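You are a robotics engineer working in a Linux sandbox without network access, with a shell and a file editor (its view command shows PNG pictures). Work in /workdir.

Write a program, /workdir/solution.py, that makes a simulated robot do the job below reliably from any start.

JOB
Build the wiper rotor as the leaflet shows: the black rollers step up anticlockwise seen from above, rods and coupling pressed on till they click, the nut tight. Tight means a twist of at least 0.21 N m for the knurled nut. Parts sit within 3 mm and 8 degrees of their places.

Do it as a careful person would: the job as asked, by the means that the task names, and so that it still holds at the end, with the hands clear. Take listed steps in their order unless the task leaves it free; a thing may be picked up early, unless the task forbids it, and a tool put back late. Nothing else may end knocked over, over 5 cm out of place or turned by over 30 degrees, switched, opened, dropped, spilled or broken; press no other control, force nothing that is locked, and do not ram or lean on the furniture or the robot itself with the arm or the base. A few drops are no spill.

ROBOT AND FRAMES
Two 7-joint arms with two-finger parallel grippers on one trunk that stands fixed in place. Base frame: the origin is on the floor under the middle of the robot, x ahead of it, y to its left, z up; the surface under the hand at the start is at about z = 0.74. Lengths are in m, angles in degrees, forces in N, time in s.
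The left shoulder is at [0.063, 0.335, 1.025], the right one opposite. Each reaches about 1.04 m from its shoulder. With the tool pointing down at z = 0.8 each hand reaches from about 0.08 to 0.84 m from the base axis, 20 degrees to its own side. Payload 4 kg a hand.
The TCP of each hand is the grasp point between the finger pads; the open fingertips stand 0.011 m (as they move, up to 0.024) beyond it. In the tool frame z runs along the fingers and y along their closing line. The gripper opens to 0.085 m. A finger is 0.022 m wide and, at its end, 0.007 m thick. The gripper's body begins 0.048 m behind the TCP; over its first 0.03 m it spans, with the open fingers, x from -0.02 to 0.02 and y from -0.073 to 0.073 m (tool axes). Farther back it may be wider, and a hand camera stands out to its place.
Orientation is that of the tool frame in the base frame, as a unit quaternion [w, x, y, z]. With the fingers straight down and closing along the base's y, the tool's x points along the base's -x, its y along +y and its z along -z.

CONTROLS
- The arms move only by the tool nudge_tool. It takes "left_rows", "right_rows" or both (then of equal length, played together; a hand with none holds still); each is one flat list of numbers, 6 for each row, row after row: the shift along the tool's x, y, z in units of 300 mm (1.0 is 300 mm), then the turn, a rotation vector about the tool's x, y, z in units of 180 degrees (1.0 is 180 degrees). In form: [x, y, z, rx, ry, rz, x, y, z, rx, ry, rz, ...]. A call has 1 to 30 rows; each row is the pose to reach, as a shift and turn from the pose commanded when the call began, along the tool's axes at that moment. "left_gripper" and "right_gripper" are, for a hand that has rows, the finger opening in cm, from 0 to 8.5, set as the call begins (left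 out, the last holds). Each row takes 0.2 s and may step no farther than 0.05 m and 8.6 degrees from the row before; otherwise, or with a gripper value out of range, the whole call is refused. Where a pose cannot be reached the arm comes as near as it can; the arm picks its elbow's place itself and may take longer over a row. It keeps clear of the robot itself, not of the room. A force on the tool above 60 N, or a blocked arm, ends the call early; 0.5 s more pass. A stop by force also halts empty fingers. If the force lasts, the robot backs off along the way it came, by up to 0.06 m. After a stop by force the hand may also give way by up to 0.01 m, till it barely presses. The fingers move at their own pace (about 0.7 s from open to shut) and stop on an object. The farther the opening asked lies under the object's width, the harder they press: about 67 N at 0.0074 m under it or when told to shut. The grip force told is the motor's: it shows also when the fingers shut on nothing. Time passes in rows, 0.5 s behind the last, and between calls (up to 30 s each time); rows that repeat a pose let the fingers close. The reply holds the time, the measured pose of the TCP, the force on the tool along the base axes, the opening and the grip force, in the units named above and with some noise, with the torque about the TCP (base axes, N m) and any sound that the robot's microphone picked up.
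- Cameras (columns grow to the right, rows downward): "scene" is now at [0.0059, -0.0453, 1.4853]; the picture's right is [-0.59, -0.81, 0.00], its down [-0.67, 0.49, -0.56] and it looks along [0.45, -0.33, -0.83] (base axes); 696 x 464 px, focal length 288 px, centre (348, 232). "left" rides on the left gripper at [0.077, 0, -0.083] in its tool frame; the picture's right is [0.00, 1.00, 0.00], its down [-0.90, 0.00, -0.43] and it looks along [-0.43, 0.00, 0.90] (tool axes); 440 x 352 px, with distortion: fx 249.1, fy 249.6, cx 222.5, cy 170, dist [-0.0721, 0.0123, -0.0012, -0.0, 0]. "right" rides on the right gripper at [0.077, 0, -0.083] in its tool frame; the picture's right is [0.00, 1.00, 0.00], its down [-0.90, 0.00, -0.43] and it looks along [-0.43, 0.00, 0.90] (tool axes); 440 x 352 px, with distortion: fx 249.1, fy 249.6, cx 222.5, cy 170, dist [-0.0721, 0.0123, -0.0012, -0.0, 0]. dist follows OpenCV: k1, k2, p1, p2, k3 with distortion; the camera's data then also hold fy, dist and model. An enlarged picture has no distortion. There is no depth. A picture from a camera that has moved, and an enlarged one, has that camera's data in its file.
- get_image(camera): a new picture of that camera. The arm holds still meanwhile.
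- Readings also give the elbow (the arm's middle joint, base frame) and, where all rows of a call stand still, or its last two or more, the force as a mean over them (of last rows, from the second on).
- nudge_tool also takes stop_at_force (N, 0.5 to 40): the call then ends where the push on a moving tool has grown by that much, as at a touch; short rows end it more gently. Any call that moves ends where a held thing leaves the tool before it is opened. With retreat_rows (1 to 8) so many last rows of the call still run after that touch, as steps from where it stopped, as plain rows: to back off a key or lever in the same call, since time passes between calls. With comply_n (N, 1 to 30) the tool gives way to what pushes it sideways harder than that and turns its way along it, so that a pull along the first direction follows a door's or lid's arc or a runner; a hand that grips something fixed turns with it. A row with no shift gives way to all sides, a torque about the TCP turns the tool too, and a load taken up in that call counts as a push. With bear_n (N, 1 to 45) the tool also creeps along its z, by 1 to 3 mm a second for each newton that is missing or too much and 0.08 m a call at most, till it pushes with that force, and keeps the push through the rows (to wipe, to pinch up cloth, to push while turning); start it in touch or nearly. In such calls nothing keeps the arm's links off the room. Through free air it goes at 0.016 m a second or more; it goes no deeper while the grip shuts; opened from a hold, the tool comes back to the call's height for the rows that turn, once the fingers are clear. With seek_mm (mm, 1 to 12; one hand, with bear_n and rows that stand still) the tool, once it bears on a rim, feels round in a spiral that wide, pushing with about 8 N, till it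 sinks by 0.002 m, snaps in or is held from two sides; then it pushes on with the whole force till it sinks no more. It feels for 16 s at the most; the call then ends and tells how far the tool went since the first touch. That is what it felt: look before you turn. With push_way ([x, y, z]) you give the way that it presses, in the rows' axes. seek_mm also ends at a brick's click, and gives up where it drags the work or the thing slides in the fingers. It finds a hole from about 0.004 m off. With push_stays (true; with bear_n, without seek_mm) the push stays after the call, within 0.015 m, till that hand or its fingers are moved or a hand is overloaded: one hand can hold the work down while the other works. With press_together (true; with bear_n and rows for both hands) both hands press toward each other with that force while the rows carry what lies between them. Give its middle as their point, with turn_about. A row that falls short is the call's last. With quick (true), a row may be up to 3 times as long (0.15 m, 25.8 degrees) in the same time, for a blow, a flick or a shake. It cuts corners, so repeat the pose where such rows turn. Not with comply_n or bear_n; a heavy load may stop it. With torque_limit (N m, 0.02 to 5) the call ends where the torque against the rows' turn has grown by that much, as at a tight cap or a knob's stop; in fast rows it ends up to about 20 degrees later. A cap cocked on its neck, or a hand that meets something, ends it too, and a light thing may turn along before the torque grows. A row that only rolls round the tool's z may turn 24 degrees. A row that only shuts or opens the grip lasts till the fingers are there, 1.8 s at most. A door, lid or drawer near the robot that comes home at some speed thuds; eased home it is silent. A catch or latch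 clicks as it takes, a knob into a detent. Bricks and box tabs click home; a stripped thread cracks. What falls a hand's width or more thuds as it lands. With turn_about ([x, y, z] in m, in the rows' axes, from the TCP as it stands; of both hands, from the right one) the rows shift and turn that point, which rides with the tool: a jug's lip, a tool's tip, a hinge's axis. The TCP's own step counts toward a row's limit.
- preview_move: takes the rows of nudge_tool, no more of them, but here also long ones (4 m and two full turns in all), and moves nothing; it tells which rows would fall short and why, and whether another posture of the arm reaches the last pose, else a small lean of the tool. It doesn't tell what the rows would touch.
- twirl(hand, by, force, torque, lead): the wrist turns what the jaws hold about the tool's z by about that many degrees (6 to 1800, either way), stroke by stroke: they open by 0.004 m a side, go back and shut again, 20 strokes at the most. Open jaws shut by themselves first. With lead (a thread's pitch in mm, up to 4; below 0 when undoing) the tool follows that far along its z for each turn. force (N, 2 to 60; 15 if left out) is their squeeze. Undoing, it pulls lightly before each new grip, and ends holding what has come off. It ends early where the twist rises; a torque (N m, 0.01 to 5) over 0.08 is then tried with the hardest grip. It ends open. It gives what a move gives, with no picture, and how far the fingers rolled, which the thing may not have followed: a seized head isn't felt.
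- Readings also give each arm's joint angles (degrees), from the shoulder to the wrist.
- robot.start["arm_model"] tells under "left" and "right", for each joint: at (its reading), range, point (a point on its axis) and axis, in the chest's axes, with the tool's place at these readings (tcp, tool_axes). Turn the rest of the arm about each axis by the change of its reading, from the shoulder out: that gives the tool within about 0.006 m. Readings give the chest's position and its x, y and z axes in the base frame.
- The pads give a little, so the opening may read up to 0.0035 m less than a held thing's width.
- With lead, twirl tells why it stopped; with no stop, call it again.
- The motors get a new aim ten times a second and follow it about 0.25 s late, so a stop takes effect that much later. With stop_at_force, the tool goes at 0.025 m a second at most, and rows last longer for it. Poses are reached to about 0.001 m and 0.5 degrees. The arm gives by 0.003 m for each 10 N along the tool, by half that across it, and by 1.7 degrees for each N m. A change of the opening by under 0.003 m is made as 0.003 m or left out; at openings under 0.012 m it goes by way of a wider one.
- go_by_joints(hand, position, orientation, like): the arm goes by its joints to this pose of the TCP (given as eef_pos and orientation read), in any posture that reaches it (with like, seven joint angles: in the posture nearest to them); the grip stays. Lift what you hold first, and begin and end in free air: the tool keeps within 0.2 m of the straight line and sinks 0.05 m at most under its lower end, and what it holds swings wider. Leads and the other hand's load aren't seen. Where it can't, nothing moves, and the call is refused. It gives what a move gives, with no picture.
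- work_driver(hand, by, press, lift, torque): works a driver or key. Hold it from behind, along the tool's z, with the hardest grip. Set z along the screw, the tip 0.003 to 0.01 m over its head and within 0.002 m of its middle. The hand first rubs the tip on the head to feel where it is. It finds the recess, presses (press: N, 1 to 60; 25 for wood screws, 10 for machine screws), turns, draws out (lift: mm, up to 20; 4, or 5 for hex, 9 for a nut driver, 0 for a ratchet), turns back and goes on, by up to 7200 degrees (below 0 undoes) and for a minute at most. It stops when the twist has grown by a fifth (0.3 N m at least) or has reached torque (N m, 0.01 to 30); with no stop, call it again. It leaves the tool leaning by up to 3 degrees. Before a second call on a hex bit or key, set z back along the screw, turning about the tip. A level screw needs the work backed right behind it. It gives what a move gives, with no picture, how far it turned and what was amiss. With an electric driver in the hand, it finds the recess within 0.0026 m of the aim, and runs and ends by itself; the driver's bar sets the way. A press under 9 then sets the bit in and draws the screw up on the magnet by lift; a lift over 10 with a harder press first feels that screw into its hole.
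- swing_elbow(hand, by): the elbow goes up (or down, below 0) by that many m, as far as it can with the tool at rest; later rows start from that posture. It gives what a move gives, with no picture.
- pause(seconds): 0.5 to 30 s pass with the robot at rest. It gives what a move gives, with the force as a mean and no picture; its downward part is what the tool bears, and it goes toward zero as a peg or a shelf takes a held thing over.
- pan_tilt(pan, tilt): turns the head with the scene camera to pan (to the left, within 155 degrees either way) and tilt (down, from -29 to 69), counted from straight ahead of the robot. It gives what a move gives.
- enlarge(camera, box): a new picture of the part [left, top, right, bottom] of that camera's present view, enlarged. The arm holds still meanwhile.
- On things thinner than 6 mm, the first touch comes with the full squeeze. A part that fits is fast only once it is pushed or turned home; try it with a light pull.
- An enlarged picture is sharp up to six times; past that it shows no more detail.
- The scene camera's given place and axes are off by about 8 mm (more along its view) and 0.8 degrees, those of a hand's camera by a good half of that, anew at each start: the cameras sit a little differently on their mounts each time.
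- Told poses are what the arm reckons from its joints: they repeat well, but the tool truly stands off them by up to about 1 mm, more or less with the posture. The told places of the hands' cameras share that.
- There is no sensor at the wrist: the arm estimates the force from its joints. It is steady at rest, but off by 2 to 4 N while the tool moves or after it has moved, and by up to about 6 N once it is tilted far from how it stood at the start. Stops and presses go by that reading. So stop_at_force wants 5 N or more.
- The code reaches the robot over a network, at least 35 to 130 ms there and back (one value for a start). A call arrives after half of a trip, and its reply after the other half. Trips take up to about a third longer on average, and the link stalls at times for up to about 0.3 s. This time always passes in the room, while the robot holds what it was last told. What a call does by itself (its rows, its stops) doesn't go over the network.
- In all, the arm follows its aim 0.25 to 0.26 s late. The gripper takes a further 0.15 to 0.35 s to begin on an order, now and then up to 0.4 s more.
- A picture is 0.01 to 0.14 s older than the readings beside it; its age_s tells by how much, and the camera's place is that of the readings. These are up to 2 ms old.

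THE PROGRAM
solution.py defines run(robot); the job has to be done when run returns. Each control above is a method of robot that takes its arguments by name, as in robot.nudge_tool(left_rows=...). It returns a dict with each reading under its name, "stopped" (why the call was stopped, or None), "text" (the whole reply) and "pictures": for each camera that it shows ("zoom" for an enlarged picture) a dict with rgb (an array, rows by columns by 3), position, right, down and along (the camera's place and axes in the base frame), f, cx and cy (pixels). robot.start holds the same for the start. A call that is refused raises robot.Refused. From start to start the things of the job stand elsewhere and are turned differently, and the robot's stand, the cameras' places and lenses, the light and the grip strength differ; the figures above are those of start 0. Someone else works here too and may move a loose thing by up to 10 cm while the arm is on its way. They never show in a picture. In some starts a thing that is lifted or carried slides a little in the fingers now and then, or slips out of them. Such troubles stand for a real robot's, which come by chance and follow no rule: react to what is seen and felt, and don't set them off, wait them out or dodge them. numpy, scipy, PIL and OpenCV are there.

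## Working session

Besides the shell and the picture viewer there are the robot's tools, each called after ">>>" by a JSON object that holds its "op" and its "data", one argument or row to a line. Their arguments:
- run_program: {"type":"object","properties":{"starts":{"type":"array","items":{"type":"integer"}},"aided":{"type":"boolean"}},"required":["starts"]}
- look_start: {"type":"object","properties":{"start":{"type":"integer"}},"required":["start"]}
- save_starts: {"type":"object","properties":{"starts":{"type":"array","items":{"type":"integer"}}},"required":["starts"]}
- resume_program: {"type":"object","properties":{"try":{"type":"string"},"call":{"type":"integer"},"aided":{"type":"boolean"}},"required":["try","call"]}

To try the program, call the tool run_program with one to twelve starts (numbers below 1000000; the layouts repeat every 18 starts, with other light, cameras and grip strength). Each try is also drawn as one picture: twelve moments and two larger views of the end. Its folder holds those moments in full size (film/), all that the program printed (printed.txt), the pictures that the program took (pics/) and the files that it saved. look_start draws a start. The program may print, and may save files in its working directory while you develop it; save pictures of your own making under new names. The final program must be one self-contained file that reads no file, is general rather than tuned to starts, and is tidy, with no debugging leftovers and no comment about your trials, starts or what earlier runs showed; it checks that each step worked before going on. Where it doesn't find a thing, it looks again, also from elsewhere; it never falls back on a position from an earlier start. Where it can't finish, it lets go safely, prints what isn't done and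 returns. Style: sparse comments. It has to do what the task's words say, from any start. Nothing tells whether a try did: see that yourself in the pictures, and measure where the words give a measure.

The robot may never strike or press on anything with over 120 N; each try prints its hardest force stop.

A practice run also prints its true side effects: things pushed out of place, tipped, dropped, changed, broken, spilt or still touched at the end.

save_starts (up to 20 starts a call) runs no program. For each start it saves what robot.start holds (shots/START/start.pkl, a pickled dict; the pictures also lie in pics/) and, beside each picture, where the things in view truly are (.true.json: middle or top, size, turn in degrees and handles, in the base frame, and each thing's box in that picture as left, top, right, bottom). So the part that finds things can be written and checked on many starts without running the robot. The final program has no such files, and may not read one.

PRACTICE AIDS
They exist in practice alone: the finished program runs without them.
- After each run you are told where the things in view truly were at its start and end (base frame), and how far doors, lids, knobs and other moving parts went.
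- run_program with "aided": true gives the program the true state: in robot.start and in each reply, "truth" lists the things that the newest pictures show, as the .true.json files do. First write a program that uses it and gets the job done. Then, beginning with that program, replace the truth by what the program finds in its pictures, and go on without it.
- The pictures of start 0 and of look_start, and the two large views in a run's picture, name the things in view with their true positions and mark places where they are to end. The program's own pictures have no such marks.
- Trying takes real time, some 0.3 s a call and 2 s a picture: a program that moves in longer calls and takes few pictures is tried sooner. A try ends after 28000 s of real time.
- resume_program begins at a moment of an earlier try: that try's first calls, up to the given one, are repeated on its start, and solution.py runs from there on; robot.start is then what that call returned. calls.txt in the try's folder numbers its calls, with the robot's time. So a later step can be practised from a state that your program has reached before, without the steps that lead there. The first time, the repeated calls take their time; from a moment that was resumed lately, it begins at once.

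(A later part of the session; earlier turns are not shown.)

```bash
cd /workdir && cat src/a_geom.py src/d_hand.py src/e_plan.py
```

```text
"""Builds the wiper rotor with the right arm, guided by its hand camera.

Lengths are in mm and angles in degrees; the robot's own units appear only in Hand.
"""
import cv2
import numpy as np
from scipy.optimize import least_squares
from scipy.spatial.transform import Rotation

UP = np.array([0.0, 0.0, 1.0])
BENCH = 740.0


class Trouble(Exception):
    """A step did not work; it may be tried again."""


class GiveUp(Exception):
    """The job cannot be carried on."""


def vec(*values):
    return np.array(values, float)


def norm(v):
    return float(np.linalg.norm(v))


def wrap(angle, period=360.0):
    return (angle + period / 2) % period - period / 2


def bearing(v):
    return float(np.degrees(np.arctan2(v[1], v[0])))


def heading(angle):
    return vec(np.cos(np.radians(angle)), np.sin(np.radians(angle)), 0)


def turn(v):
    return Rotation.from_rotvec(v, degrees=True).as_matrix()


def turn_of(R):
    return Rotation.from_matrix(R).as_rotvec(degrees=True)


def tool_axes(yaw, tilt=0.0):
    """Fingers down and leaning towards yaw by tilt; the camera is on the side opposite to yaw."""
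    return turn(UP * yaw) @ turn([0, -tilt, 0]) @ np.diag([-1.0, 1.0, -1.0])


class Pose:
    def __init__(self, p=(0, 0, 0), R=np.eye(3)):
        self.p, self.R = np.array(p, float), R

    def __call__(self, points):
        return np.asarray(points) @ self.R.T + self.p

    def __mul__(self, other):
        return Pose(self(other.p), self.R @ other.R)

    def inverse(self):
        return Pose(-self.p @ self.R, self.R.T)

    def local(self, points):
        return (np.asarray(points) - self.p) @ self.R

    def shifted(self, d):
        return Pose(self.p + d, self.R)

    def varied(self, x):
        return Pose(self.p + self.R @ x[:3], self.R @ turn(x[3:]))

    @property
    def yaw(self):
        return bearing(self.R[:, 0])

    @property
    def lean(self):
        return float(np.degrees(np.arccos(np.clip(self.R[2, 2], -1, 1))))


def upright(p, yaw=0.0):
    return Pose(p, turn(UP * yaw))


def circle(x, y, z, r, n):
    a = np.linspace(0, 2 * np.pi, n, endpoint=False)
    out = np.stack([np.cos(a), np.sin(a), 0 * a], 1)
    return vec(x, y, z) + r * out, np.cross(UP, out)


def segment(a, b, step):
    a, b = vec(*a), vec(*b)
    t = np.linspace(0, 1, max(2, int(norm(b - a) / step) + 1))[:, None]
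    return a + t * (b - a), (b - a) / norm(b - a) + 0 * t


class Shape:
    """Circular rims (x, y, z, r), upright cylinders (x, y, z0, z1, r) and straight edges.

    Walls show their sides as edges; cores only hide what is behind them.
    """

    def __init__(self, rims=(), walls=(), cores=(), lines=()):
        self.rims, self.walls, self.cores, self.lines = list(rims), list(walls), list(cores), list(lines)

    def __add__(self, other):
        return Shape(self.rims + other.rims, self.walls + other.walls,
                     self.cores + other.cores, self.lines + other.lines)

    def at(self, x, y, z):
        def move(cylinders):
            return [(a + x, b + y, z0 + z, z1 + z, r) for a, b, z0, z1, r in cylinders]
        return Shape([(a + x, b + y, c + z, r) for a, b, c, r in self.rims], move(self.walls), move(self.cores),
                     [(vec(*a) + (x, y, z), vec(*b) + (x, y, z)) for a, b in self.lines])

    def solid(self):
        return Shape(cores=self.walls + self.cores)

    def hides(self, points, eye):
        hidden = np.zeros(len(points), bool)
        d = eye - points
        d[np.abs(d[:, 2]) < 1e-6, 2] = 1e-6
        for x, y, z0, z1, r in self.walls + self.cores:
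            ends = np.clip((vec(z0 + 0.3, z1 - 0.3) - points[:, 2:]) / d[:, 2:], 0, 1)
            t0, t1 = ends.min(1), ends.max(1)
            o = points[:, :2] - (x, y)
            t = np.clip(-(o * d[:, :2]).sum(1) / ((d[:, :2] ** 2).sum(1) + 1e-9), t0, t1)
            hidden |= (np.linalg.norm(o + t[:, None] * d[:, :2], axis=1) < r - 0.3) & (t1 > t0)
        return hidden

    def outline(self, eye):
        """The edge points seen from eye, and the edges' directions."""
        curves = [circle(*rim, int(np.clip(4 * rim[3], 24, 120))) for rim in self.rims]
        curves += [segment(a, b, 2.5) for a, b in self.lines]
        for x, y, z0, z1, r in self.walls:
            d = eye[:2] - (x, y)
            half = np.degrees(np.arccos(min(1.0, r / max(norm(d), 1e-6))))
            for side in (-1, 1):
                foot = vec(x, y, 0) + r * heading(bearing(d) + side * half)
                curves.append(segment(foot + UP * (z0 + 1), foot + UP * (z1 - 1), 2.5))
        points, along = np.vstack([c[0] for c in curves]), np.vstack([c[1] for c in curves])
        seen = ~self.hides(points, eye)
        return points[seen], along[seen]

    def tops(self):
        """Points round the top of each cylinder, for keeping clear of it."""
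        return np.vstack([circle(x, y, z1, r, int(np.clip(r, 8, 40)))[0] for x, y, _, z1, r in self.walls + self.cores])


def sleeve(height, radius, bore):
    return Shape([(0, 0, height, radius - 0.5), (0, 0, height, bore), (0, 0, 0.3, radius)],
                 [(0, 0, 0, height, radius)])


def marks(shape):
    """The part of the shape's outline that tells how it is turned."""
    return Shape([rim for rim in shape.rims if rim[0] or rim[1]], shape.walls, shape.cores)


PITCH_RADIUS = 44.0
SOCKETS = [PITCH_RADIUS * heading(120 * k) for k in range(3)]
SOCKET_TOP = 20.0
SHOULDER = 123.0
SHAFT_TOP = 192.0
ROD_FOOT = 4.5
THREAD_PITCH = 1.75
THREAD_RUN = 10.5
RACK_TOP = 30.0
RACK_SLOTS = [vec(0, y, 0) for y in (60, 0, -60)]


def spider_shape():
    shape = Shape([(0, 0, 20, 14.3), (0, 0, 20, 7.25)], cores=[(0, 0, 0, 20, 15)])
    for s in SOCKETS:
        side = np.cross(UP, s) * 5.5 / PITCH_RADIUS
        shape += Shape([(s[0], s[1], 8, 11), (s[0], s[1], 8, 5.6)], cores=[(s[0], s[1], 0, 8, 11)],
                       lines=[(0.4 * s + k * side + 8 * UP, 0.75 * s + k * side + 8 * UP) for k in (-1, 1)])
    return shape


class Kind:
    def __init__(self, label, count, height, width, pinch, shape, face=0, colour=None, least=0.6, slide=0):
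        self.label, self.count, self.height, self.width, self.shape = label, count, height, width, shape
        self.pinch = pinch      # height of the fingertips over its foot
        self.face = face        # radius of a circle on the top face, where its colour is read
        self.colour = colour    # ranges of lightness and yellowness against the mat
        self.least = least      # how well its edges have to match
        self.hull = np.vstack([shape.tops(), shape.tops() * (1, 1, 0)])
        self.slide = slide      # how far it may slide down its rod once let go


STEEL, YELLOW = ((-0.6, 3), (-0.4, 0.1)), ((-0.5, 3), (0.2, 3))
ROD = Kind('guide rod', 3, 135, 10, 103, Shape([(0, 0, 135, 2.5), (0, 0, 0.5, 5)], [(0, 0, 0, 129, 5)], [(0, 0, 129, 135, 3)]))
RING = Kind('thrust ring', 3, 9, 22, 2, Shape([(0, 0, 9, 10.5), (0, 0, 9, 6.5)], cores=[(0, 0, 0, 9, 11)]),
            8.5, ((0, 3), (0.03, 0.7)), slide=65)
BLACK = Kind('black roller', 3, 20, 26, 5, sleeve(20, 13, 7.5), 10, ((-4, 0.3), (-0.45, 0.1)), 0.42, slide=55)
WHITE = Kind('white roller', 6, 36, 26, 14, sleeve(36, 13, 7.5), 10, ((0.5, 3), (-0.4, 0.05)), 0.7, slide=45)
SPIDER = Kind('top spider', 1, 20, 30, 10, spider_shape(), 11, STEEL, 0.5)
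DISH = Kind('distributor dish', 1, 14, 54, 2.5, Shape([(0, 0, 12, 27), (0, 0, 12, 24.4), (0, 0, 14, 12), (0, 0, 14, 7.25)],
                                                      cores=[(0, 0, 0, 12, 27), (0, 0, 0, 14, 12)]), 9.6, STEEL, 0.5)
NUT = Kind('knurled nut', 1, 17, 32, 5, Shape([(0, 0, 17, 15.3), (0, 0, 17, 6.25)], cores=[(0, 0, 0, 17, 16)]), 11, YELLOW, 0.7)
COUPLING = Kind('coupling', 1, 22, 34, 5, Shape([(0, 0, 22, 16.4)], [(0, 0, 0, 22, 17)]), 4, YELLOW, 0.7)
LOOSE = [RING, BLACK, WHITE, SPIDER, DISH, NUT, COUPLING]

DISC = Shape([(0, 0, 12, 60)], cores=[(0, 0, 0, 12, 60)])
SHAFT = Shape(cores=[(0, 0, 12, 20, 15), (0, 0, 20, SHOULDER, 10.3), (0, 0, SHOULDER, 156, 7.3),
                     (0, 0, 156, 174, 6.3), (0, 0, 174, SHAFT_TOP, 5)])
BOSSES = Shape([(x, y, SOCKET_TOP, r) for x, y, _ in SOCKETS for r in (10.5, 6.7)],
               cores=[(x, y, 12, SOCKET_TOP, 11) for x, y, _ in SOCKETS])
RACK = Shape(cores=[(0, y, 0, RACK_TOP, 19) for y in range(-60, 61, 15)],
             lines=[((x, -75, RACK_TOP), (x, 75, RACK_TOP)) for x in (-19, 19)]
             + [((-15, y, RACK_TOP), (15, y, RACK_TOP)) for y in (-79.5, 79.5)])


# The bench's fixed things, from the rack's middle.
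WALL = -240.0
LEAFLET_FOOT, LEAFLET_END = 48.0, -60.0
FURNITURE = np.vstack([
    RACK.tops(),
    [(LEAFLET_FOOT + 0.52 * z, y, z) for y in range(-60, 390, 18) for z in range(0, 290, 18)],
    [(x, y, 100) for x in range(-170, 0, 20) for y in range(480, 600, 20)]])

# ---------------------------------------------------------------- moving

SHOULDERS = {'right': vec(60, -330, 1025), 'left': vec(60, 330, 1025)}
UPPER_ARM, FOREARM, WRIST_TO_TCP = 420.8, 314.3, 309.5
PALM = -48.0


def tip_reach(opening):
    """How far the fingertips stand beyond the TCP."""
    return float(np.interp(opening, [0, 26, 42, 54, 70, 85], [24, 23.2, 21.6, 19.7, 16, 11]))


def gripper_boxes(opening):
    half, tip = opening / 2, tip_reach(opening)
    boxes = [((-14, -42, -105), (14, 42, PALM)), ((-38, -38, -300), (38, 38, -104)),
             ((-57, -21, -129), (-30, 21, -87)), ((63, -17, -123), (103, 17, -86)),
             ((30, -8, -134), (70, 8, -107)), ((30, -46, -170), (86, 46, -137)), ((-65, -65, -380), (65, 65, -230))]
    finger = [((-11, half, tip - 38), (11, half + 7.5, tip)), ((-9, half + 7, tip - 42), (9, half + 13.5, tip - 6)),
              ((-14.5, half, tip - 47), (14.5, half + 16, tip - 38)), ((-14.5, half, tip - 60), (14.5, half + 37, tip - 46)),
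              ((-20, min(half, 14), -90), (20, half + 15, tip - 60)), ((-12, 40, -98), (12, max(70, half + 40), tip - 66))]
    for (x0, y0, z0), (x1, y1, z1) in finger:
        boxes += [((x0, y0, z0), (x1, y1, z1)), ((x0, -y1, z0), (x1, -y0, z1))]
    return np.array(boxes, float)


def posture(tool):
    """With the elbow up: shoulder-to-wrist distance, the wrist's bend and its roll (joint 7)."""
    d = tool.p - WRIST_TO_TCP * tool.R[:, 2] - SHOULDERS['right']
    span = norm(d)
    inner = np.arccos(np.clip((span ** 2 + FOREARM ** 2 - UPPER_ARM ** 2) / (2 * span * FOREARM), -1, 1))
    pitch = np.arcsin(d[2] / span) - inner
    forearm = np.cos(pitch) * heading(bearing(d)) + np.sin(pitch) * UP
    hinge = tool.R.T @ np.cross(forearm, tool.R[:, 2])
    bend = np.degrees(np.arccos(np.clip(forearm @ tool.R[:, 2], -1, 1)))
    swivel = np.degrees(np.arccos(np.clip(tool.R @ hinge @ heading(bearing(d) + 90) / (norm(hinge) + 1e-9), -1, 1)))
    return span, bend, float(np.degrees(np.arctan2(hinge[0], -hinge[1]))), swivel


def elbow(tool):
    """Where the elbow goes; the arm swings it aside as the wrist rolls."""
    span, _, roll, _ = posture(tool)
    ahead = (tool.p - WRIST_TO_TCP * tool.R[:, 2] - SHOULDERS['right']) / span
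    along = min(UPPER_ARM, (span ** 2 + UPPER_ARM ** 2 - FOREARM ** 2) / (2 * span))
    out = turn(0.42 * roll * ahead) @ np.cross(ahead, heading(bearing(ahead) + 90))
    return SHOULDERS['right'] + along * ahead + np.sqrt(UPPER_ARM ** 2 - along ** 2) * out


class Chain:
    """The arm's joints, from the robot's own model."""

    def __init__(self, start, side):
        model, chest = start['arm_model'][side], 1000 * vec(*start['chest position'])
        self.at, self.axes = vec(*model['at']), np.array(model['axis'])
        self.points = 1000 * np.array(model['point']) + chest
        self.tool = Pose(1000 * vec(*model['tcp']) + chest, Rotation.from_matrix(np.array(model['tool_axes']).T).as_matrix())

    def forward(self, angles):
        pose, points, axes = Pose(), [], []
        for point, axis, angle in zip(self.points, self.axes, angles - self.at):
            points.append(pose(point))
            axes.append(pose.R @ axis)
            R = turn(axis * angle)
            pose = pose * Pose(point - R @ point, R)
        return pose * self.tool, np.array(points), np.array(axes)

    def solve(self, goal):
        """Joint angles for a pose, with the elbow up."""
        angles = vec(bearing(goal.p - self.points[0]), 25, 0, 85, 0, 70, posture(goal)[2])
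        free = [0, 1, 3, 4, 5, 6]
        for _ in range(40):
            tool, points, axes = self.forward(angles)
            error = np.r_[goal.p - tool.p, 300 * np.radians(turn_of(goal.R @ tool.R.T))]
            J = np.vstack([np.cross(axes, tool.p - points).T, 300 * axes.T])[:, free]
            step = np.degrees(np.linalg.solve(J.T @ J + 100 * np.eye(6), J.T @ error))
            angles[free] += step * min(1, 15 / (np.abs(step).max() + 1e-9))
        return angles


def eased(poses, pace=1.0):
    """Rows along a path of closely spaced poses, starting and ending gently."""
    costs = [max(norm(b.p - a.p) / 45, norm(turn_of(a.R.T @ b.R)) / 7.8, 1e-6) for a, b in zip(poses, poses[1:])]
    marks = np.r_[0, np.cumsum(costs)] / pace
    count = int(np.ceil(max(1.35 * marks[-1], min(3, 8 * marks[-1]), 1)))
    speed = np.minimum(1, np.minimum(np.arange(count) + 0.8, count - np.arange(count) - 0.2) / (0.25 * count))
    rows = []
    for mark in np.cumsum(speed) / speed.sum() * marks[-1]:
        i = min(np.searchsorted(marks, mark), len(poses) - 1)
        a, b, t = poses[i - 1], poses[i], (mark - marks[i - 1]) / (marks[i] - marks[i - 1])
        rows.append(Pose(a.p + t * (b.p - a.p), a.R @ turn(t * turn_of(a.R.T @ b.R))))
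    return rows


class Hand:
    def __init__(self, robot, side):
        self.robot, self.side = robot, side
        self.bias = np.zeros(3)
        self.trim = np.zeros(6)
        self.heard = ''
        self.read(robot.start)

    def read(self, reply):
        w, x, y, z = reply[self.side + '_orientation']
        self.reply = reply
        self.tool = Pose(1000 * vec(*reply[self.side + '_eef_pos']) + self.bias, Rotation.from_quat([x, y, z, w]).as_matrix())
        self.opening = 1000 * reply[self.side + '_opening']
        self.force = vec(*reply[self.side + '_force'])
        self.torque = vec(*reply[self.side + '_ft_torque'])
        self.joints = vec(*reply[self.side + '_joint angles'])
        self.heard += ' '.join(line for line in reply['text'].splitlines() if line.startswith('heard'))
        return reply['stopped']

    def play(self, rows, grip=None, **options):
        """Goes through the poses, one a row; returns why it was stopped, or None."""
        if grip is not None:
            options[self.side + '_gripper'] = float(np.clip(grip, 0, 85)) / 10
        origin = self.tool
        for first in range(0, len(rows), 30):
            numbers, last = [], np.zeros(3)
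            for pose in rows[first:first + 30]:
                step = origin.inverse() * pose
                short = turn_of(step.R)
                last = min(short, short * (1 - 360 / max(norm(short), 1e-6)), key=lambda v: norm(v - last))
                numbers += [float(v) for v in np.r_[step.p / 300, last / 180]]
            stopped = self.read(self.robot.nudge_tool(**{self.side + '_rows': numbers}, **options))
            if stopped:
                return stopped
            origin = pose
        return None

    def go(self, goal, pace=1.0, rest=0, **options):
        return self.play(eased([self.tool, goal], pace) + [goal] * rest, **options)

    def grip(self, opening):
        return self.play([self.tool] * 2, grip=opening)

    def twist(self, readings):
        """The mean torque about the vertical."""
        total = 0.0
        for _ in range(readings):
            self.read(self.robot.pause(seconds=0.5))
            total += self.torque[2]
        return total / readings

    def jump(self, goal, like):
        x, y, z, w = Rotation.from_matrix(goal.R).as_quat()
        return self.read(self.robot.go_by_joints(
            hand=self.side, position=[float(v) for v in (goal.p - self.bias) / 1000],
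            orientation=[float(v) for v in (w, x, y, z)], like=[float(v) for v in like]))

    def snap(self, box):
        view = View(self.robot.enlarge(camera=self.side, box=[int(round(v)) for v in box])['pictures']['zoom'], self.trim)
        view.boxes = np.delete(gripper_boxes(self.opening), range(1, 7), 0)
        self.bias = self.bias + view.tool.p - self.tool.p
        self.tool = view.tool
        return view

    def look(self, points, margin=10.0):
        """An enlarged picture that holds the points, with margin round them."""
        d = (self.tool * MOUNT.varied(self.trim)).local(np.atleast_2d(points))
        depth = np.maximum(d[:, 2:], 30)
        uv = d[:, :2] / depth
        uv = LENS_CENTRE + LENS_F * uv / (1 + 0.06 * np.minimum((uv ** 2).sum(1, keepdims=True), 1))
        pad = margin * LENS_F / depth
        low, high = np.clip((uv - pad).min(0), 0, FRAME), np.clip((uv + pad).max(0), 0, FRAME)
        size = vec(*FRAME) * np.clip(((high - low) / FRAME).max(), 0.2, 1)
        low = np.clip((low + high - size) / 2, 0, FRAME - size)
        return self.snap([*low, *(low + size)])


# ---------------------------------------------------------------- planning

CORNERS = np.array([(i, j, k) for i in (0, 1) for j in (0, 1) for k in (0, 1)])


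def extent(R, boxes):
    """How far the boxes reach from the TCP towards -x, -y and -z."""
    return -(boxes[:, CORNERS, [0, 1, 2]].reshape(-1, 3) @ R.T).min(0)


def lowest(tool, boxes, cloud, margin):
    """The least height of the TCP over this spot at which the boxes clear the cloud."""
    near = cloud[np.linalg.norm(cloud[:, :2] - tool.p[:2], axis=1) < 140 + 300 * norm(tool.R[:2, 2])]
    q, d = tool.local(near)[:, None], 1e-9 - tool.R[2]
    a, b = (boxes[:, 0] - margin - q) / d, (boxes[:, 1] + margin - q) / d
    enter, leave = np.minimum(a, b).max(-1), np.maximum(a, b).min(-1)
    return tool.p[2] + leave[enter < leave].max(initial=-1000)


def strain(tool):
    """A cost for awkward postures; infinite beyond the arm's reach."""
    span, bend, roll, swivel = posture(tool)
    if not (255 < span < 727 and 12 < bend < 114 and abs(roll) < 165 and swivel < 85):
        return np.inf
    return max(0, span - 695, 290 - span) / 12 + max(0, bend - 100, 25 - bend) / 10 + 0.4 * (roll / 120) ** 4


def within_reach(tool):
    """The same TCP, with the tool leant as far as the arm needs."""
    for _ in range(60):
        span, bend = posture(tool)[:2]
        way = 1 if span > 727 else -1 if span < 255 or bend > 114 else 0
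        if not way:
            break
        tool = Pose(tool.p, turn(way * heading(bearing(tool.p - SHOULDERS['right']) - 90)) @ tool.R)
    return tool


def outward(p):
    """The yaw at which the wrist's roll is in the middle of its range."""
    return bearing(p - SHOULDERS['right']) + 180


def sweep(start, goal):
    """Poses from start to goal; the wrist rolls the way that keeps it within its range."""
    yaws = [bearing(pose.R[:, 1]) - 90 for pose in (start, goal)]
    leans = [tool_axes(yaw).T @ pose.R for yaw, pose in zip(yaws, (start, goal))]
    rolls = [wrap(yaw - outward(pose.p)) for yaw, pose in zip(yaws, (start, goal))]
    change = turn_of(leans[0].T @ leans[1])
    poses = []
    for t in np.linspace(0, 1, 2 + int(max(norm(goal.p - start.p) / 15, abs(rolls[1] - rolls[0]) / 5, norm(change) / 4))):
        p = start.p + t * (goal.p - start.p)
        poses.append(Pose(p, tool_axes(outward(p) + rolls[0] + t * (rolls[1] - rolls[0])) @ leans[0] @ turn(t * change)))
    return poses


def taut(heights):
    """The lowest arch that lies on or above all the heights."""
    out = np.array(heights, float)
    for i in range(len(out)):
        for j in range(i + 2, len(out)):
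            out[i:j + 1] = np.maximum(out[i:j + 1], np.linspace(heights[i], heights[j], j - i + 1))
    return out


def route(start, goal, boxes, cloud, wall, floor):
    """Straight up, over everything and straight down."""
    poses = sweep(start, goal)
    heights = np.linspace(max(floor, start.p[2]), max(floor, goal.p[2]), len(poses))
    for _ in range(4):
        poses = [within_reach(Pose((pose.p[0], pose.p[1], z), pose.R)) for pose, z in zip(poses, heights)]
        poses = [pose.shifted((0, max(0, wall + extent(pose.R, boxes)[1] - pose.p[1]), 0)) for pose in poses]
        needed = np.array([max(lowest(pose, boxes, cloud, 14), BENCH + 45 + extent(pose.R, boxes)[2]) for pose in poses])
        if (needed < heights + 1).all():
            break
        heights = taut(np.maximum(heights, needed))
    else:
        raise Trouble('there is no clear way for the hand')
    return [start] + poses + [goal]


def grasp_pose(kind, foot, yaw, tilt):
    """The tool as it grips a part that stands at foot."""
    R, slope = tool_axes(yaw, tilt), abs(np.sin(np.radians(tilt)))
    aside = np.clip(tilt / 4, -5, 5) * (kind.height < 20)
    touch = foot + UP * (kind.pinch + (11 - abs(aside)) * slope)
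    return Pose(touch - R @ (aside, 0, tip_reach(kind.width)), R)
```

```bash
cd /workdir && cat src/b_vision.py src/c_find.py dev/debug.py dev/full.py dev/build.sh dev/load.py dev/mont.py
```

```text
# ---------------------------------------------------------------- seeing

MOUNT = Pose((76.7, 0, -83.0), np.stack([vec(0, 1, 0), vec(-0.9026, 0, -0.4305), vec(-0.4305, 0, 0.9026)], 1))
FRAME = (440, 352)
LENS_F, LENS_CENTRE = 249.3, vec(222.5, 170)


def sample(image, uv, how=cv2.INTER_LINEAR):
    return cv2.remap(image, uv.astype(np.float32), None, how, borderMode=cv2.BORDER_CONSTANT)


def edge_field(log_image, valid=None):
    """Edge directions as doubled angles, near unit length at every clear edge."""
    gx = cv2.Sobel(log_image, cv2.CV_32F, 1, 0) / 8
    gy = cv2.Sobel(log_image, cv2.CV_32F, 0, 1) / 8
    field = np.dstack([(gx * gx - gy * gy).sum(2), (2 * gx * gy).sum(2)])
    power = np.linalg.norm(field, axis=2)
    floor = 12 * np.median(power if valid is None else power[valid]) + 2e-4
    field /= (power + floor)[..., None]
    return field if valid is None else field * valid[..., None]


def doubled(normals):
    return np.stack([normals[:, 0] ** 2 - normals[:, 1] ** 2, 2 * normals[:, 0] * normals[:, 1]], 1)


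class View:
    """An undistorted picture from the hand camera."""

    def __init__(self, picture, trim):
        axes = np.stack([picture['right'], picture['down'], picture['along']], 1)
        self.told = Pose(1000 * np.asarray(picture['position']), Rotation.from_matrix(axes).as_matrix())
        self.tool = self.told * MOUNT.inverse()
        self.eye = self.told.varied(trim)
        self.f, self.centre = picture['f'], vec(picture['cx'], picture['cy']) - 0.5
        self.rgb = np.ascontiguousarray(picture['rgb'][..., :3])
        self.log = cv2.GaussianBlur(np.log(self.rgb.astype(np.float32) + 20), (0, 0), 0.8)
        self.field = edge_field(self.log)
        self.noise = float(np.median(np.linalg.norm(np.diff(self.log, axis=1), axis=2)))
        self.boxes = np.zeros((0, 2, 3))
        green = self.rgb[::2, ::2][self.log[::2, ::2, 1] - self.log[::2, ::2, 0] > 0.09]
        self.mat = np.median(green, axis=0) if len(green) > 200 else vec(60, 85, 70)

    def pixel(self, points):
        d = self.eye.local(points)
        return d[..., :2] / np.maximum(d[..., 2:], 1.0) * self.f + self.centre

    def ground(self, uv, z):
        uv = np.asarray(uv, float)
        d = np.concatenate([(uv - self.centre) / self.f, np.ones(uv.shape[:-1] + (1,))], -1) @ self.eye.R.T
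        return self.eye.p + d * (z - self.eye.p[2]) / np.minimum(d[..., 2:], -0.2)

    def scale(self, point):
        return self.f / max(self.eye.local(point)[2], 1.0)

    def shows(self, points, margin=4):
        """Which points are in the picture and not behind the gripper."""
        uv = self.pixel(points)
        inside = (uv > margin).all(-1) & (uv < vec(*self.rgb.shape[1::-1]) - margin).all(-1)
        eye = self.tool.local(self.eye.p)
        d = self.tool.local(points) - eye + 1e-9
        for low, high in self.boxes:
            a, b = (low - eye) / d, (high - eye) / d
            enter, leave = np.minimum(a, b).max(-1), np.maximum(a, b).min(-1)
            inside &= ~((enter < leave) & (enter < 1) & (leave > 0))
        return inside

    def outline(self, shape, pose, screens=()):
        points, along = shape.outline(pose.local(self.eye.p))
        seen = self.shows(pose(points))
        for other, where in screens:
            seen &= ~other.hides(where.local(pose(points)), where.local(self.eye.p))
        return points[seen], along[seen]

    def normals(self, pose, points, along):
        uv = self.pixel(pose(points))
        t = self.pixel(pose(points + 0.1 * along)) - uv
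        t /= np.linalg.norm(t, axis=1)[:, None] + 1e-12
        return uv, t[:, ::-1] * (1, -1)

    def edges(self, pose, points, along, reach):
        """The nearest clear edge across each outline point: its pixel, the normal and a weight."""
        uv, n = self.normals(pose, points, along)
        if not len(uv):
            return uv, n, np.zeros(0)
        k = np.arange(-np.ceil(reach) - 1.5, np.ceil(reach) + 1.6, 0.5)
        line = uv[:, None] + n[:, None] * k[:, None]
        profile = sum(sample(self.log, line + a * n[:, None, ::-1] * (1, -1), cv2.INTER_CUBIC) for a in (-1.5, 0, 1.5)) / 3
        g, k = np.linalg.norm(profile[:, 2:] - profile[:, :-2], axis=2), k[1:-1]
        least = max(0.025, 2.2 * self.noise)
        peak = (g[:, 1:-1] >= g[:, 2:]) & (g[:, 1:-1] > g[:, :-2]) & (g[:, 1:-1] > least) & (g[:, 1:-1] < 3)
        merit = peak * np.sqrt(g[:, 1:-1]) * np.exp(-0.5 * (k[1:-1] / reach) ** 2)
        i, j = np.arange(len(uv)), merit.argmax(1) + 1
        a, b, c = g[i, j - 1], g[i, j], g[i, j + 1]
        found = merit.max(1) > 0
        offset = found * (k[j] + 0.25 * np.clip((a - c) / np.minimum(a - 2 * b + c, -1e-9), -2, 2))
        return uv + n * offset[:, None], n, found * np.minimum(1, b / (3 * least))

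    def support(self, shape, pose, screens=(), slack=0.5):
        """The share of the visible outline that has an edge within slack."""
        points, along = self.outline(shape, pose, screens)
        if len(points) < 10:
            return 0.0
        limit = max(1.0, slack * self.scale(pose(points.mean(0))))
        uv, n, w = self.edges(pose, points, along, limit)
        aligned = (sample(self.field, uv[None])[0] * doubled(n)).sum(1) > 0.1
        return float(np.mean((w > 0) & aligned & (np.linalg.norm(uv - self.pixel(pose(points)), axis=1) < limit)))

    def search(self, shape, poses, shifts, step, screens=()):
        """The best match among the poses, each tried with all the shifts."""
        field = cv2.GaussianBlur(self.field, (0, 0), max(0.5, 0.4 * step * self.scale(poses[0].p)))
        best, merit = poses[0], -np.inf
        for pose in poses:
            points, along = self.outline(shape, pose, screens)
            if len(points) < 10:
                continue
            n = doubled(self.normals(pose, points, along)[1])
            score = (sample(field, self.pixel(pose(points)[None] + shifts[:, None])) * n).sum(2).mean(1)
            if score.max() > merit:
                best, merit = pose.shifted(shifts[score.argmax()]), score.max()
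        return best

    def colour(self, points):
        """The median colour of those points that can be seen."""
        points = points[self.shows(points, 1)]
        if len(points) < 3:
            return None
        return np.median(sample(self.rgb, self.pixel(points)[None])[0], axis=0)


def grid(a, b, reach_a, reach_b, step):
    i, j = np.meshgrid(np.arange(-(reach_a // step), reach_a // step + 1), np.arange(-(reach_b // step), reach_b // step + 1))
    return step * (i.reshape(-1, 1) * vec(*a) + j.reshape(-1, 1) * vec(*b))


def level_grid(reach, step):
    return grid((1, 0, 0), (0, 1, 0), reach, reach, step)


def fit(views, shape, pose, spread, reach=2.0, screens=(), trim=None, trim_spread=None, prior=None):
    """Settles the pose on the edges in the views; spread is how far each of its six numbers may go from prior.

    With trim, the camera's mounting error is fitted too and returned as well.
    """
    prior = prior or pose
    sigma = np.maximum(np.concatenate([spread, [] if trim is None else trim_spread]), 1e-3)
    start = prior.inverse() * pose
    x = np.concatenate([start.p, turn_of(start.R), [] if trim is None else trim])

    def place(x):
        if trim is not None:
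            for view in views:
                view.eye = view.told.varied(x[6:])
        return prior.varied(x[:6])

    def project(x):
        now = place(x)
        return np.vstack([view.pixel(now(points)) for view, (points, _) in zip(views, outlines)])

    widest = max(2.0, reach * views[0].scale(pose.p))
    for pixels in np.geomspace(widest, 1.5, 5):
        now = place(x)
        outlines = [view.outline(shape, now, screens) for view in views]
        uv, n, w = map(np.concatenate, zip(*[view.edges(now, *o, pixels) for view, o in zip(views, outlines)]))
        if w.sum() < 5:
            break
        base = project(x)
        J = np.stack([((project(x + 0.01 * e) - base) * n).sum(1) * 100 for e in np.eye(len(x))], 1) * sigma
        r0, step, soft = ((base - uv) * n).sum(1), np.zeros(len(x)), max(0.5, pixels / 3)
        for _ in range(4):
            weight = 0.1 * w / (soft ** 2 + (r0 + J @ step) ** 2)
            step = -np.linalg.solve(J.T @ (J * weight[:, None]) + np.eye(len(x)), J.T @ (weight * r0) + x / sigma)
        x = x + sigma * step
    return place(x) if trim is None else (place(x), x[6:])


class TopView:
    """A picture redrawn as from straight above, true to scale (1 px = 1 mm) at one height."""

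    def __init__(self, view, z):
        h, w = view.rgb.shape[:2]
        corners = view.ground([(0, 0), (w, 0), (0, h), (w, h)], z)
        low = np.maximum(corners.min(0), view.eye.p - 480)
        high = np.minimum(corners.max(0), view.eye.p + 480)
        x, y = np.meshgrid(np.arange(low[0], high[0]), np.arange(low[1], high[1]))
        self.points = np.dstack([x, y, z + 0 * x])
        self.valid = np.repeat(np.repeat(view.shows(self.points[::4, ::4]), 4, 0), 4, 1)[:x.shape[0], :x.shape[1]]
        self.valid = cv2.erode(self.valid.astype(np.uint8), np.ones((5, 5), np.uint8)) > 0
        blur = 0.5 * view.scale(view.ground((w / 2, h / 2), z))
        source = cv2.GaussianBlur(view.log, (0, 0), blur) if blur > 0.6 else view.log
        self.field = edge_field(sample(source, view.pixel(self.points)), self.valid if self.valid.any() else None)

    def match(self, points, along, least):
        """Places where the outline, seen from above, matches at least that well."""
        half = int(np.abs(points[:, :2]).max()) + 3
        kernel = np.zeros((2 * half + 1, 2 * half + 1, 2), np.float32)
        cell = np.round(points[:, :2]).astype(int) + half
        np.add.at(kernel, (cell[:, 1], cell[:, 0]), -doubled(along) / len(points))
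        score = sum(cv2.filter2D(self.field[..., c], -1, kernel[..., c], borderType=cv2.BORDER_CONSTANT) for c in (0, 1))
        peaks = np.argwhere((score > least) & (score >= cv2.dilate(score, np.ones((13, 13), np.uint8))))
        return [(float(score[i, j]), self.points[i, j]) for i, j in peaks]


def flat_outline(shape, z):
    """The shape's edges at about that height, closely sampled."""
    curves = [circle(*rim, int(8 * rim[3])) for rim in shape.rims if abs(rim[2] - z) < 1]
    curves += [segment(a, b, 1) for a, b in shape.lines if abs(a[2] - z) < 1]
    return np.vstack([c[0] for c in curves]), np.vstack([c[1] for c in curves])


# ---------------------------------------------------------------- finding

class Part:
    def __init__(self, kind, pose, merit=1.0):
        self.kind, self.pose, self.merit = kind, pose, merit

    @property
    def screen(self):
        return self.kind.shape, self.pose


def tint(view, points):
    """Lightness, redness and yellowness at the points, compared with the mat."""
    colour = view.colour(points)
    if colour is None:
        return None
    ratio = np.log((colour + 3) / (view.mat + 3))
    return ratio.mean(), ratio[0] - ratio[1], ratio[1] - ratio[2]


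def has_colour(view, kind, pose):
    if not kind.colour:
        return True
    seen = tint(view, pose(circle(0, 0, kind.height, kind.face, 24)[0]))
    return seen is not None and seen[1] > 0.05 and all(low <= v <= high for v, (low, high) in zip(seen[::2], kind.colour))


def mat_share(view, points):
    """The share of the visible points that are as green as the mat."""
    points = points[view.shows(points, 1)]
    if len(points) < 5:
        return 0.0
    red, green, _ = sample(view.log, view.pixel(points)[None])[0].T
    return float(np.mean(green - red > 0.45 * np.log((view.mat[1] + 20) / (view.mat[0] + 20))))


def best_yaw(view, shape, p, screens=()):
    pose = view.search(shape, [upright(p, a) for a in range(0, 120, 4)], level_grid(2, 1), 2, screens)
    return fit([view], shape, pose, (3, 3, 0, 0, 0, 5), screens=screens)


def sight_rotor(view, shape):
    found = []
    for _, p in TopView(view, BENCH + 12).match(*flat_outline(DISC, 12), 0.25):
        pose = best_yaw(view, shape, vec(p[0], p[1], BENCH))
        if view.shows(pose(np.array(SOCKETS) + 12 * UP)).all():
            found.append((view.support(shape, pose, slack=0.8), pose))
    return max(found, key=lambda f: f[0], default=(0.0, None))


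def sight_rack(view):
    top, found = TopView(view, BENCH + RACK_TOP), []
    points, along = flat_outline(RACK, RACK_TOP)
    for yaw in range(-9, 10, 3):
        R = turn(UP * yaw)
        found += [(score, upright((p[0], p[1], BENCH), yaw)) for score, p in top.match(points @ R.T, along @ R.T, 0.3)]
    for score, pose in sorted(found, key=lambda f: -f[0]):
        face = pose(grid((1, 0, 0), (0, 1, 0), 12, 72, 6) + RACK_TOP * UP)
        if view.shows(face).all() and mat_share(view, face) < 0.3 and mat_share(view, pose(segment((-45, -70, 0), (-45, 70, 0), 5)[0])) > 0.4:
            return score, fit([view], RACK, pose, (3, 3, 0, 0, 0, 3))
    return 0.0, None


def sight_parts(view, kinds, screens):
    """The parts of these kinds that stand on the mat."""
    found, tops = [], {}
    for kind in kinds:
        level = kind.shape.rims[0][2]
        if level not in tops:
            tops[level] = TopView(view, BENCH + level)
        for score, p in tops[level].match(*flat_outline(kind.shape, level), kind.least):
            pose = upright((p[0], p[1], BENCH))
            if not has_colour(view, kind, pose) or mat_share(view, pose(circle(0, 0, 0, kind.width / 2 + 12, 36)[0])) < 0.3:
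                continue
            if kind is SPIDER:
                pose = best_yaw(view, kind.shape, pose.p)
                if view.support(Shape(kind.shape.rims[2:]), pose, slack=0.8) < 0.5:
                    continue
            found.append(Part(kind, pose, score))
    parts, screens = [], list(screens)
    for part in sorted(found, key=lambda f: -f.merit - (f.kind in (SPIDER, DISH))):
        behind = view.ground(view.pixel(part.pose.p + part.kind.height * UP), BENCH)[None]
        if not any(shape.hides(pose.local(behind), pose.local(view.eye.p))[0] for shape, pose in screens):
            parts.append(part)
            screens.append(part.screen)
    return parts

import pickle,time,sys,traceback
np.set_printoptions(precision=1,suppress=True,linewidth=200)
LOGF=open('log.txt','w'); NPIC=[0]; VIEWS=[]; JOINTS=[]
def log(*a): print(*a,file=LOGF,flush=True)
def vdict(v): return dict(rgb=v.rgb,position=v.told.p/1000,right=v.told.R[:,0],down=v.told.R[:,1],along=v.told.R[:,2],f=v.f,cx=v.centre[0]+.5,cy=v.centre[1]+.5)
def overlay(v,items,name,text=''):
    im=np.ascontiguousarray(v.rgb[...,::-1])
    for shape,pose,scr in items:
        X,_=v.outline(shape,pose,scr)
        for u in v.pixel(pose(X)): cv2.circle(im,tuple(np.round(u*16).astype(int)),8,(0,0,255),-1,cv2.LINE_AA,4)
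    cv2.putText(im,f'{NPIC[0]} {name} {text}',(4,14),0,.45,(0,255,255),1,cv2.LINE_AA)
    cv2.imwrite(f'o{NPIC[0]:03d}.jpg',im,[1,92]);NPIC[0]+=1
_fit=fit
def fit(views,shape,pose,spread,**k):
    out=_fit(views,shape,pose,spread,**k)
    who=sys._getframe(1).f_code.co_name
    if who not in('best_yaw','sight_rack','<listcomp>','calibrate') and 'trim' not in k:
        v=views[0];sup=v.support(shape,out,k.get('screens',()));d=(k.get('prior') or pose).inverse()*out
        log(f'  [{NPIC[0]}] fit {who}',out.p,'d',d.p,turn_of(d.R),'sup %.2f'%sup)
        overlay(v,[(shape,out,k.get('screens',()))],who,'%.2f'%sup)
    return out
_read=Hand.read; NCALL=[0]
def _r(self,reply):
    s=_read(self,reply)
    snd=[l for l in reply['text'].split('\n') if 'sound' in l.lower() or l.startswith('heard')]
    log(f"{sys._getframe(1).f_code.co_name}<{sys._getframe(2).f_code.co_name}<{sys._getframe(3).f_code.co_name} t={reply['clock']:.1f}",self.tool.p,'F',self.force,'w %.1f g %.0f'%(self.opening,reply[self.side+'_grasp_force']),(s or '')[15:75],*snd)
    if self.side=='right': JOINTS.append(np.r_[self.tool.p,self.tool.R.ravel(),self.joints,1000*vec(*reply['right_elbow'])])
    return s
Hand.read=_r
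_snap=Hand.snap
def _s(self,box):
    v=_snap(self,box);VIEWS.append((NPIC[0],vdict(v),self.trim,self.opening));return v
Hand.snap=_s
def dump(): np.save('joints.npy',np.array(JOINTS));pickle.dump(VIEWS,open('views.pkl','wb'))
_print=print
def print(*a): _print(*a);log('PRINT',*a)
_insist=Job.insist
def _i(self,name,*a):
    log('==',name,'cpu %.0f'%time.process_time());return _insist(self,name,*a)
Job.insist=_i
_cg=Job.choose_grasp
def _c(self,part,seat):
    r=_cg(self,part,seat);log('  grasp',part.pose.p,np.array(r));return r
Job.choose_grasp=_c
_lu=Job.line_up
def _l(self,seat):
    r=_lu(self,seat);log('  lined',np.array(r),'foot',self.rotor.local(self.hand.tool(self.held.pose.p))-seat.foot,'grip',self.held.pose.p);return r
Job.line_up=_l
_gap=Job.gap
def _g(self,seat):
    r=_gap(self,seat);log('  gap %.1f'%r);return r
Job.gap=_g
_tw=Hand.twist
def _t(self,n):
    v=[_tw(self,1) for _ in range(n)];log('  twist',[round(float(x),2) for x in v],'yaw %.0f'%bearing(self.tool.R[:,1]));return np.mean(v)
Hand.twist=_t
_ts=Job.take_stock
def _s2(self,views):
    r=_ts(self,views);log('  stock',r,'trim',self.hand.trim,' '.join('%s(%d,%d,%.1f)'%(p.kind.label[:5],*p.pose.p[:2],p.merit) for p in self.parts));return r
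Job.take_stock=_s2
_run=run
def run(robot):
    try: _run(robot)
    except Exception: print(traceback.format_exc()[-600:])
    dump()
#!/bin/bash
cd /workdir; cat src/*.py "$@" > solution.py; python -c "import ast;ast.parse(open('solution.py').read())"
import glob,pickle,json,sys,time
for _f in sorted(glob.glob('/workdir/src/*.py')): exec(open(_f).read())
sys.path.insert(0,'/workdir/dev')
from mont import mont
np.set_printoptions(precision=2,suppress=True,linewidth=200)
def truth(s):
    th={}
    for c in ['scene','left','right']:
        for t in json.load(open(f'/workdir/shots/{s%18}/pics/000_{c}.true.json'))['things']: th[(t['name'],tuple(t['centre']))]=t
    return list(th.values())
def draw(v,items,k=1):
    im=cv2.resize(v.rgb[...,::-1],None,fx=k,fy=k,interpolation=cv2.INTER_CUBIC)
    for shape,pose in items:
        X,_=v.outline(shape,pose)
        for u in (v.pixel(pose(X))+.5)*k-.5:
            cv2.circle(im,tuple(np.round(u*16).astype(int)),10,(0,0,255),-1,cv2.LINE_AA,4)
    return im
import sys,cv2,numpy as np
def mont(ims,cols,out,scale=1):
    ims=[cv2.imread(i) if isinstance(i,str) else i for i in ims]
    h=max(i.shape[0] for i in ims);w=max(i.shape[1] for i in ims)
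    rows=(len(ims)+cols-1)//cols
    m=np.zeros((rows*h,cols*w,3),np.uint8)
    for k,i in enumerate(ims): m[k//cols*h:k//cols*h+i.shape[0],k%cols*w:k%cols*w+i.shape[1]]=i
    if scale!=1:m=cv2.resize(m,None,fx=scale,fy=scale,interpolation=cv2.INTER_AREA)
    cv2.imwrite(out,m)
if __name__=='__main__':
    mont(sys.argv[3:],int(sys.argv[2]),sys.argv[1])
```

```bash
cd /workdir && dev/build.sh dev/debug.py dev/full.py
```

```text
(no output)
```

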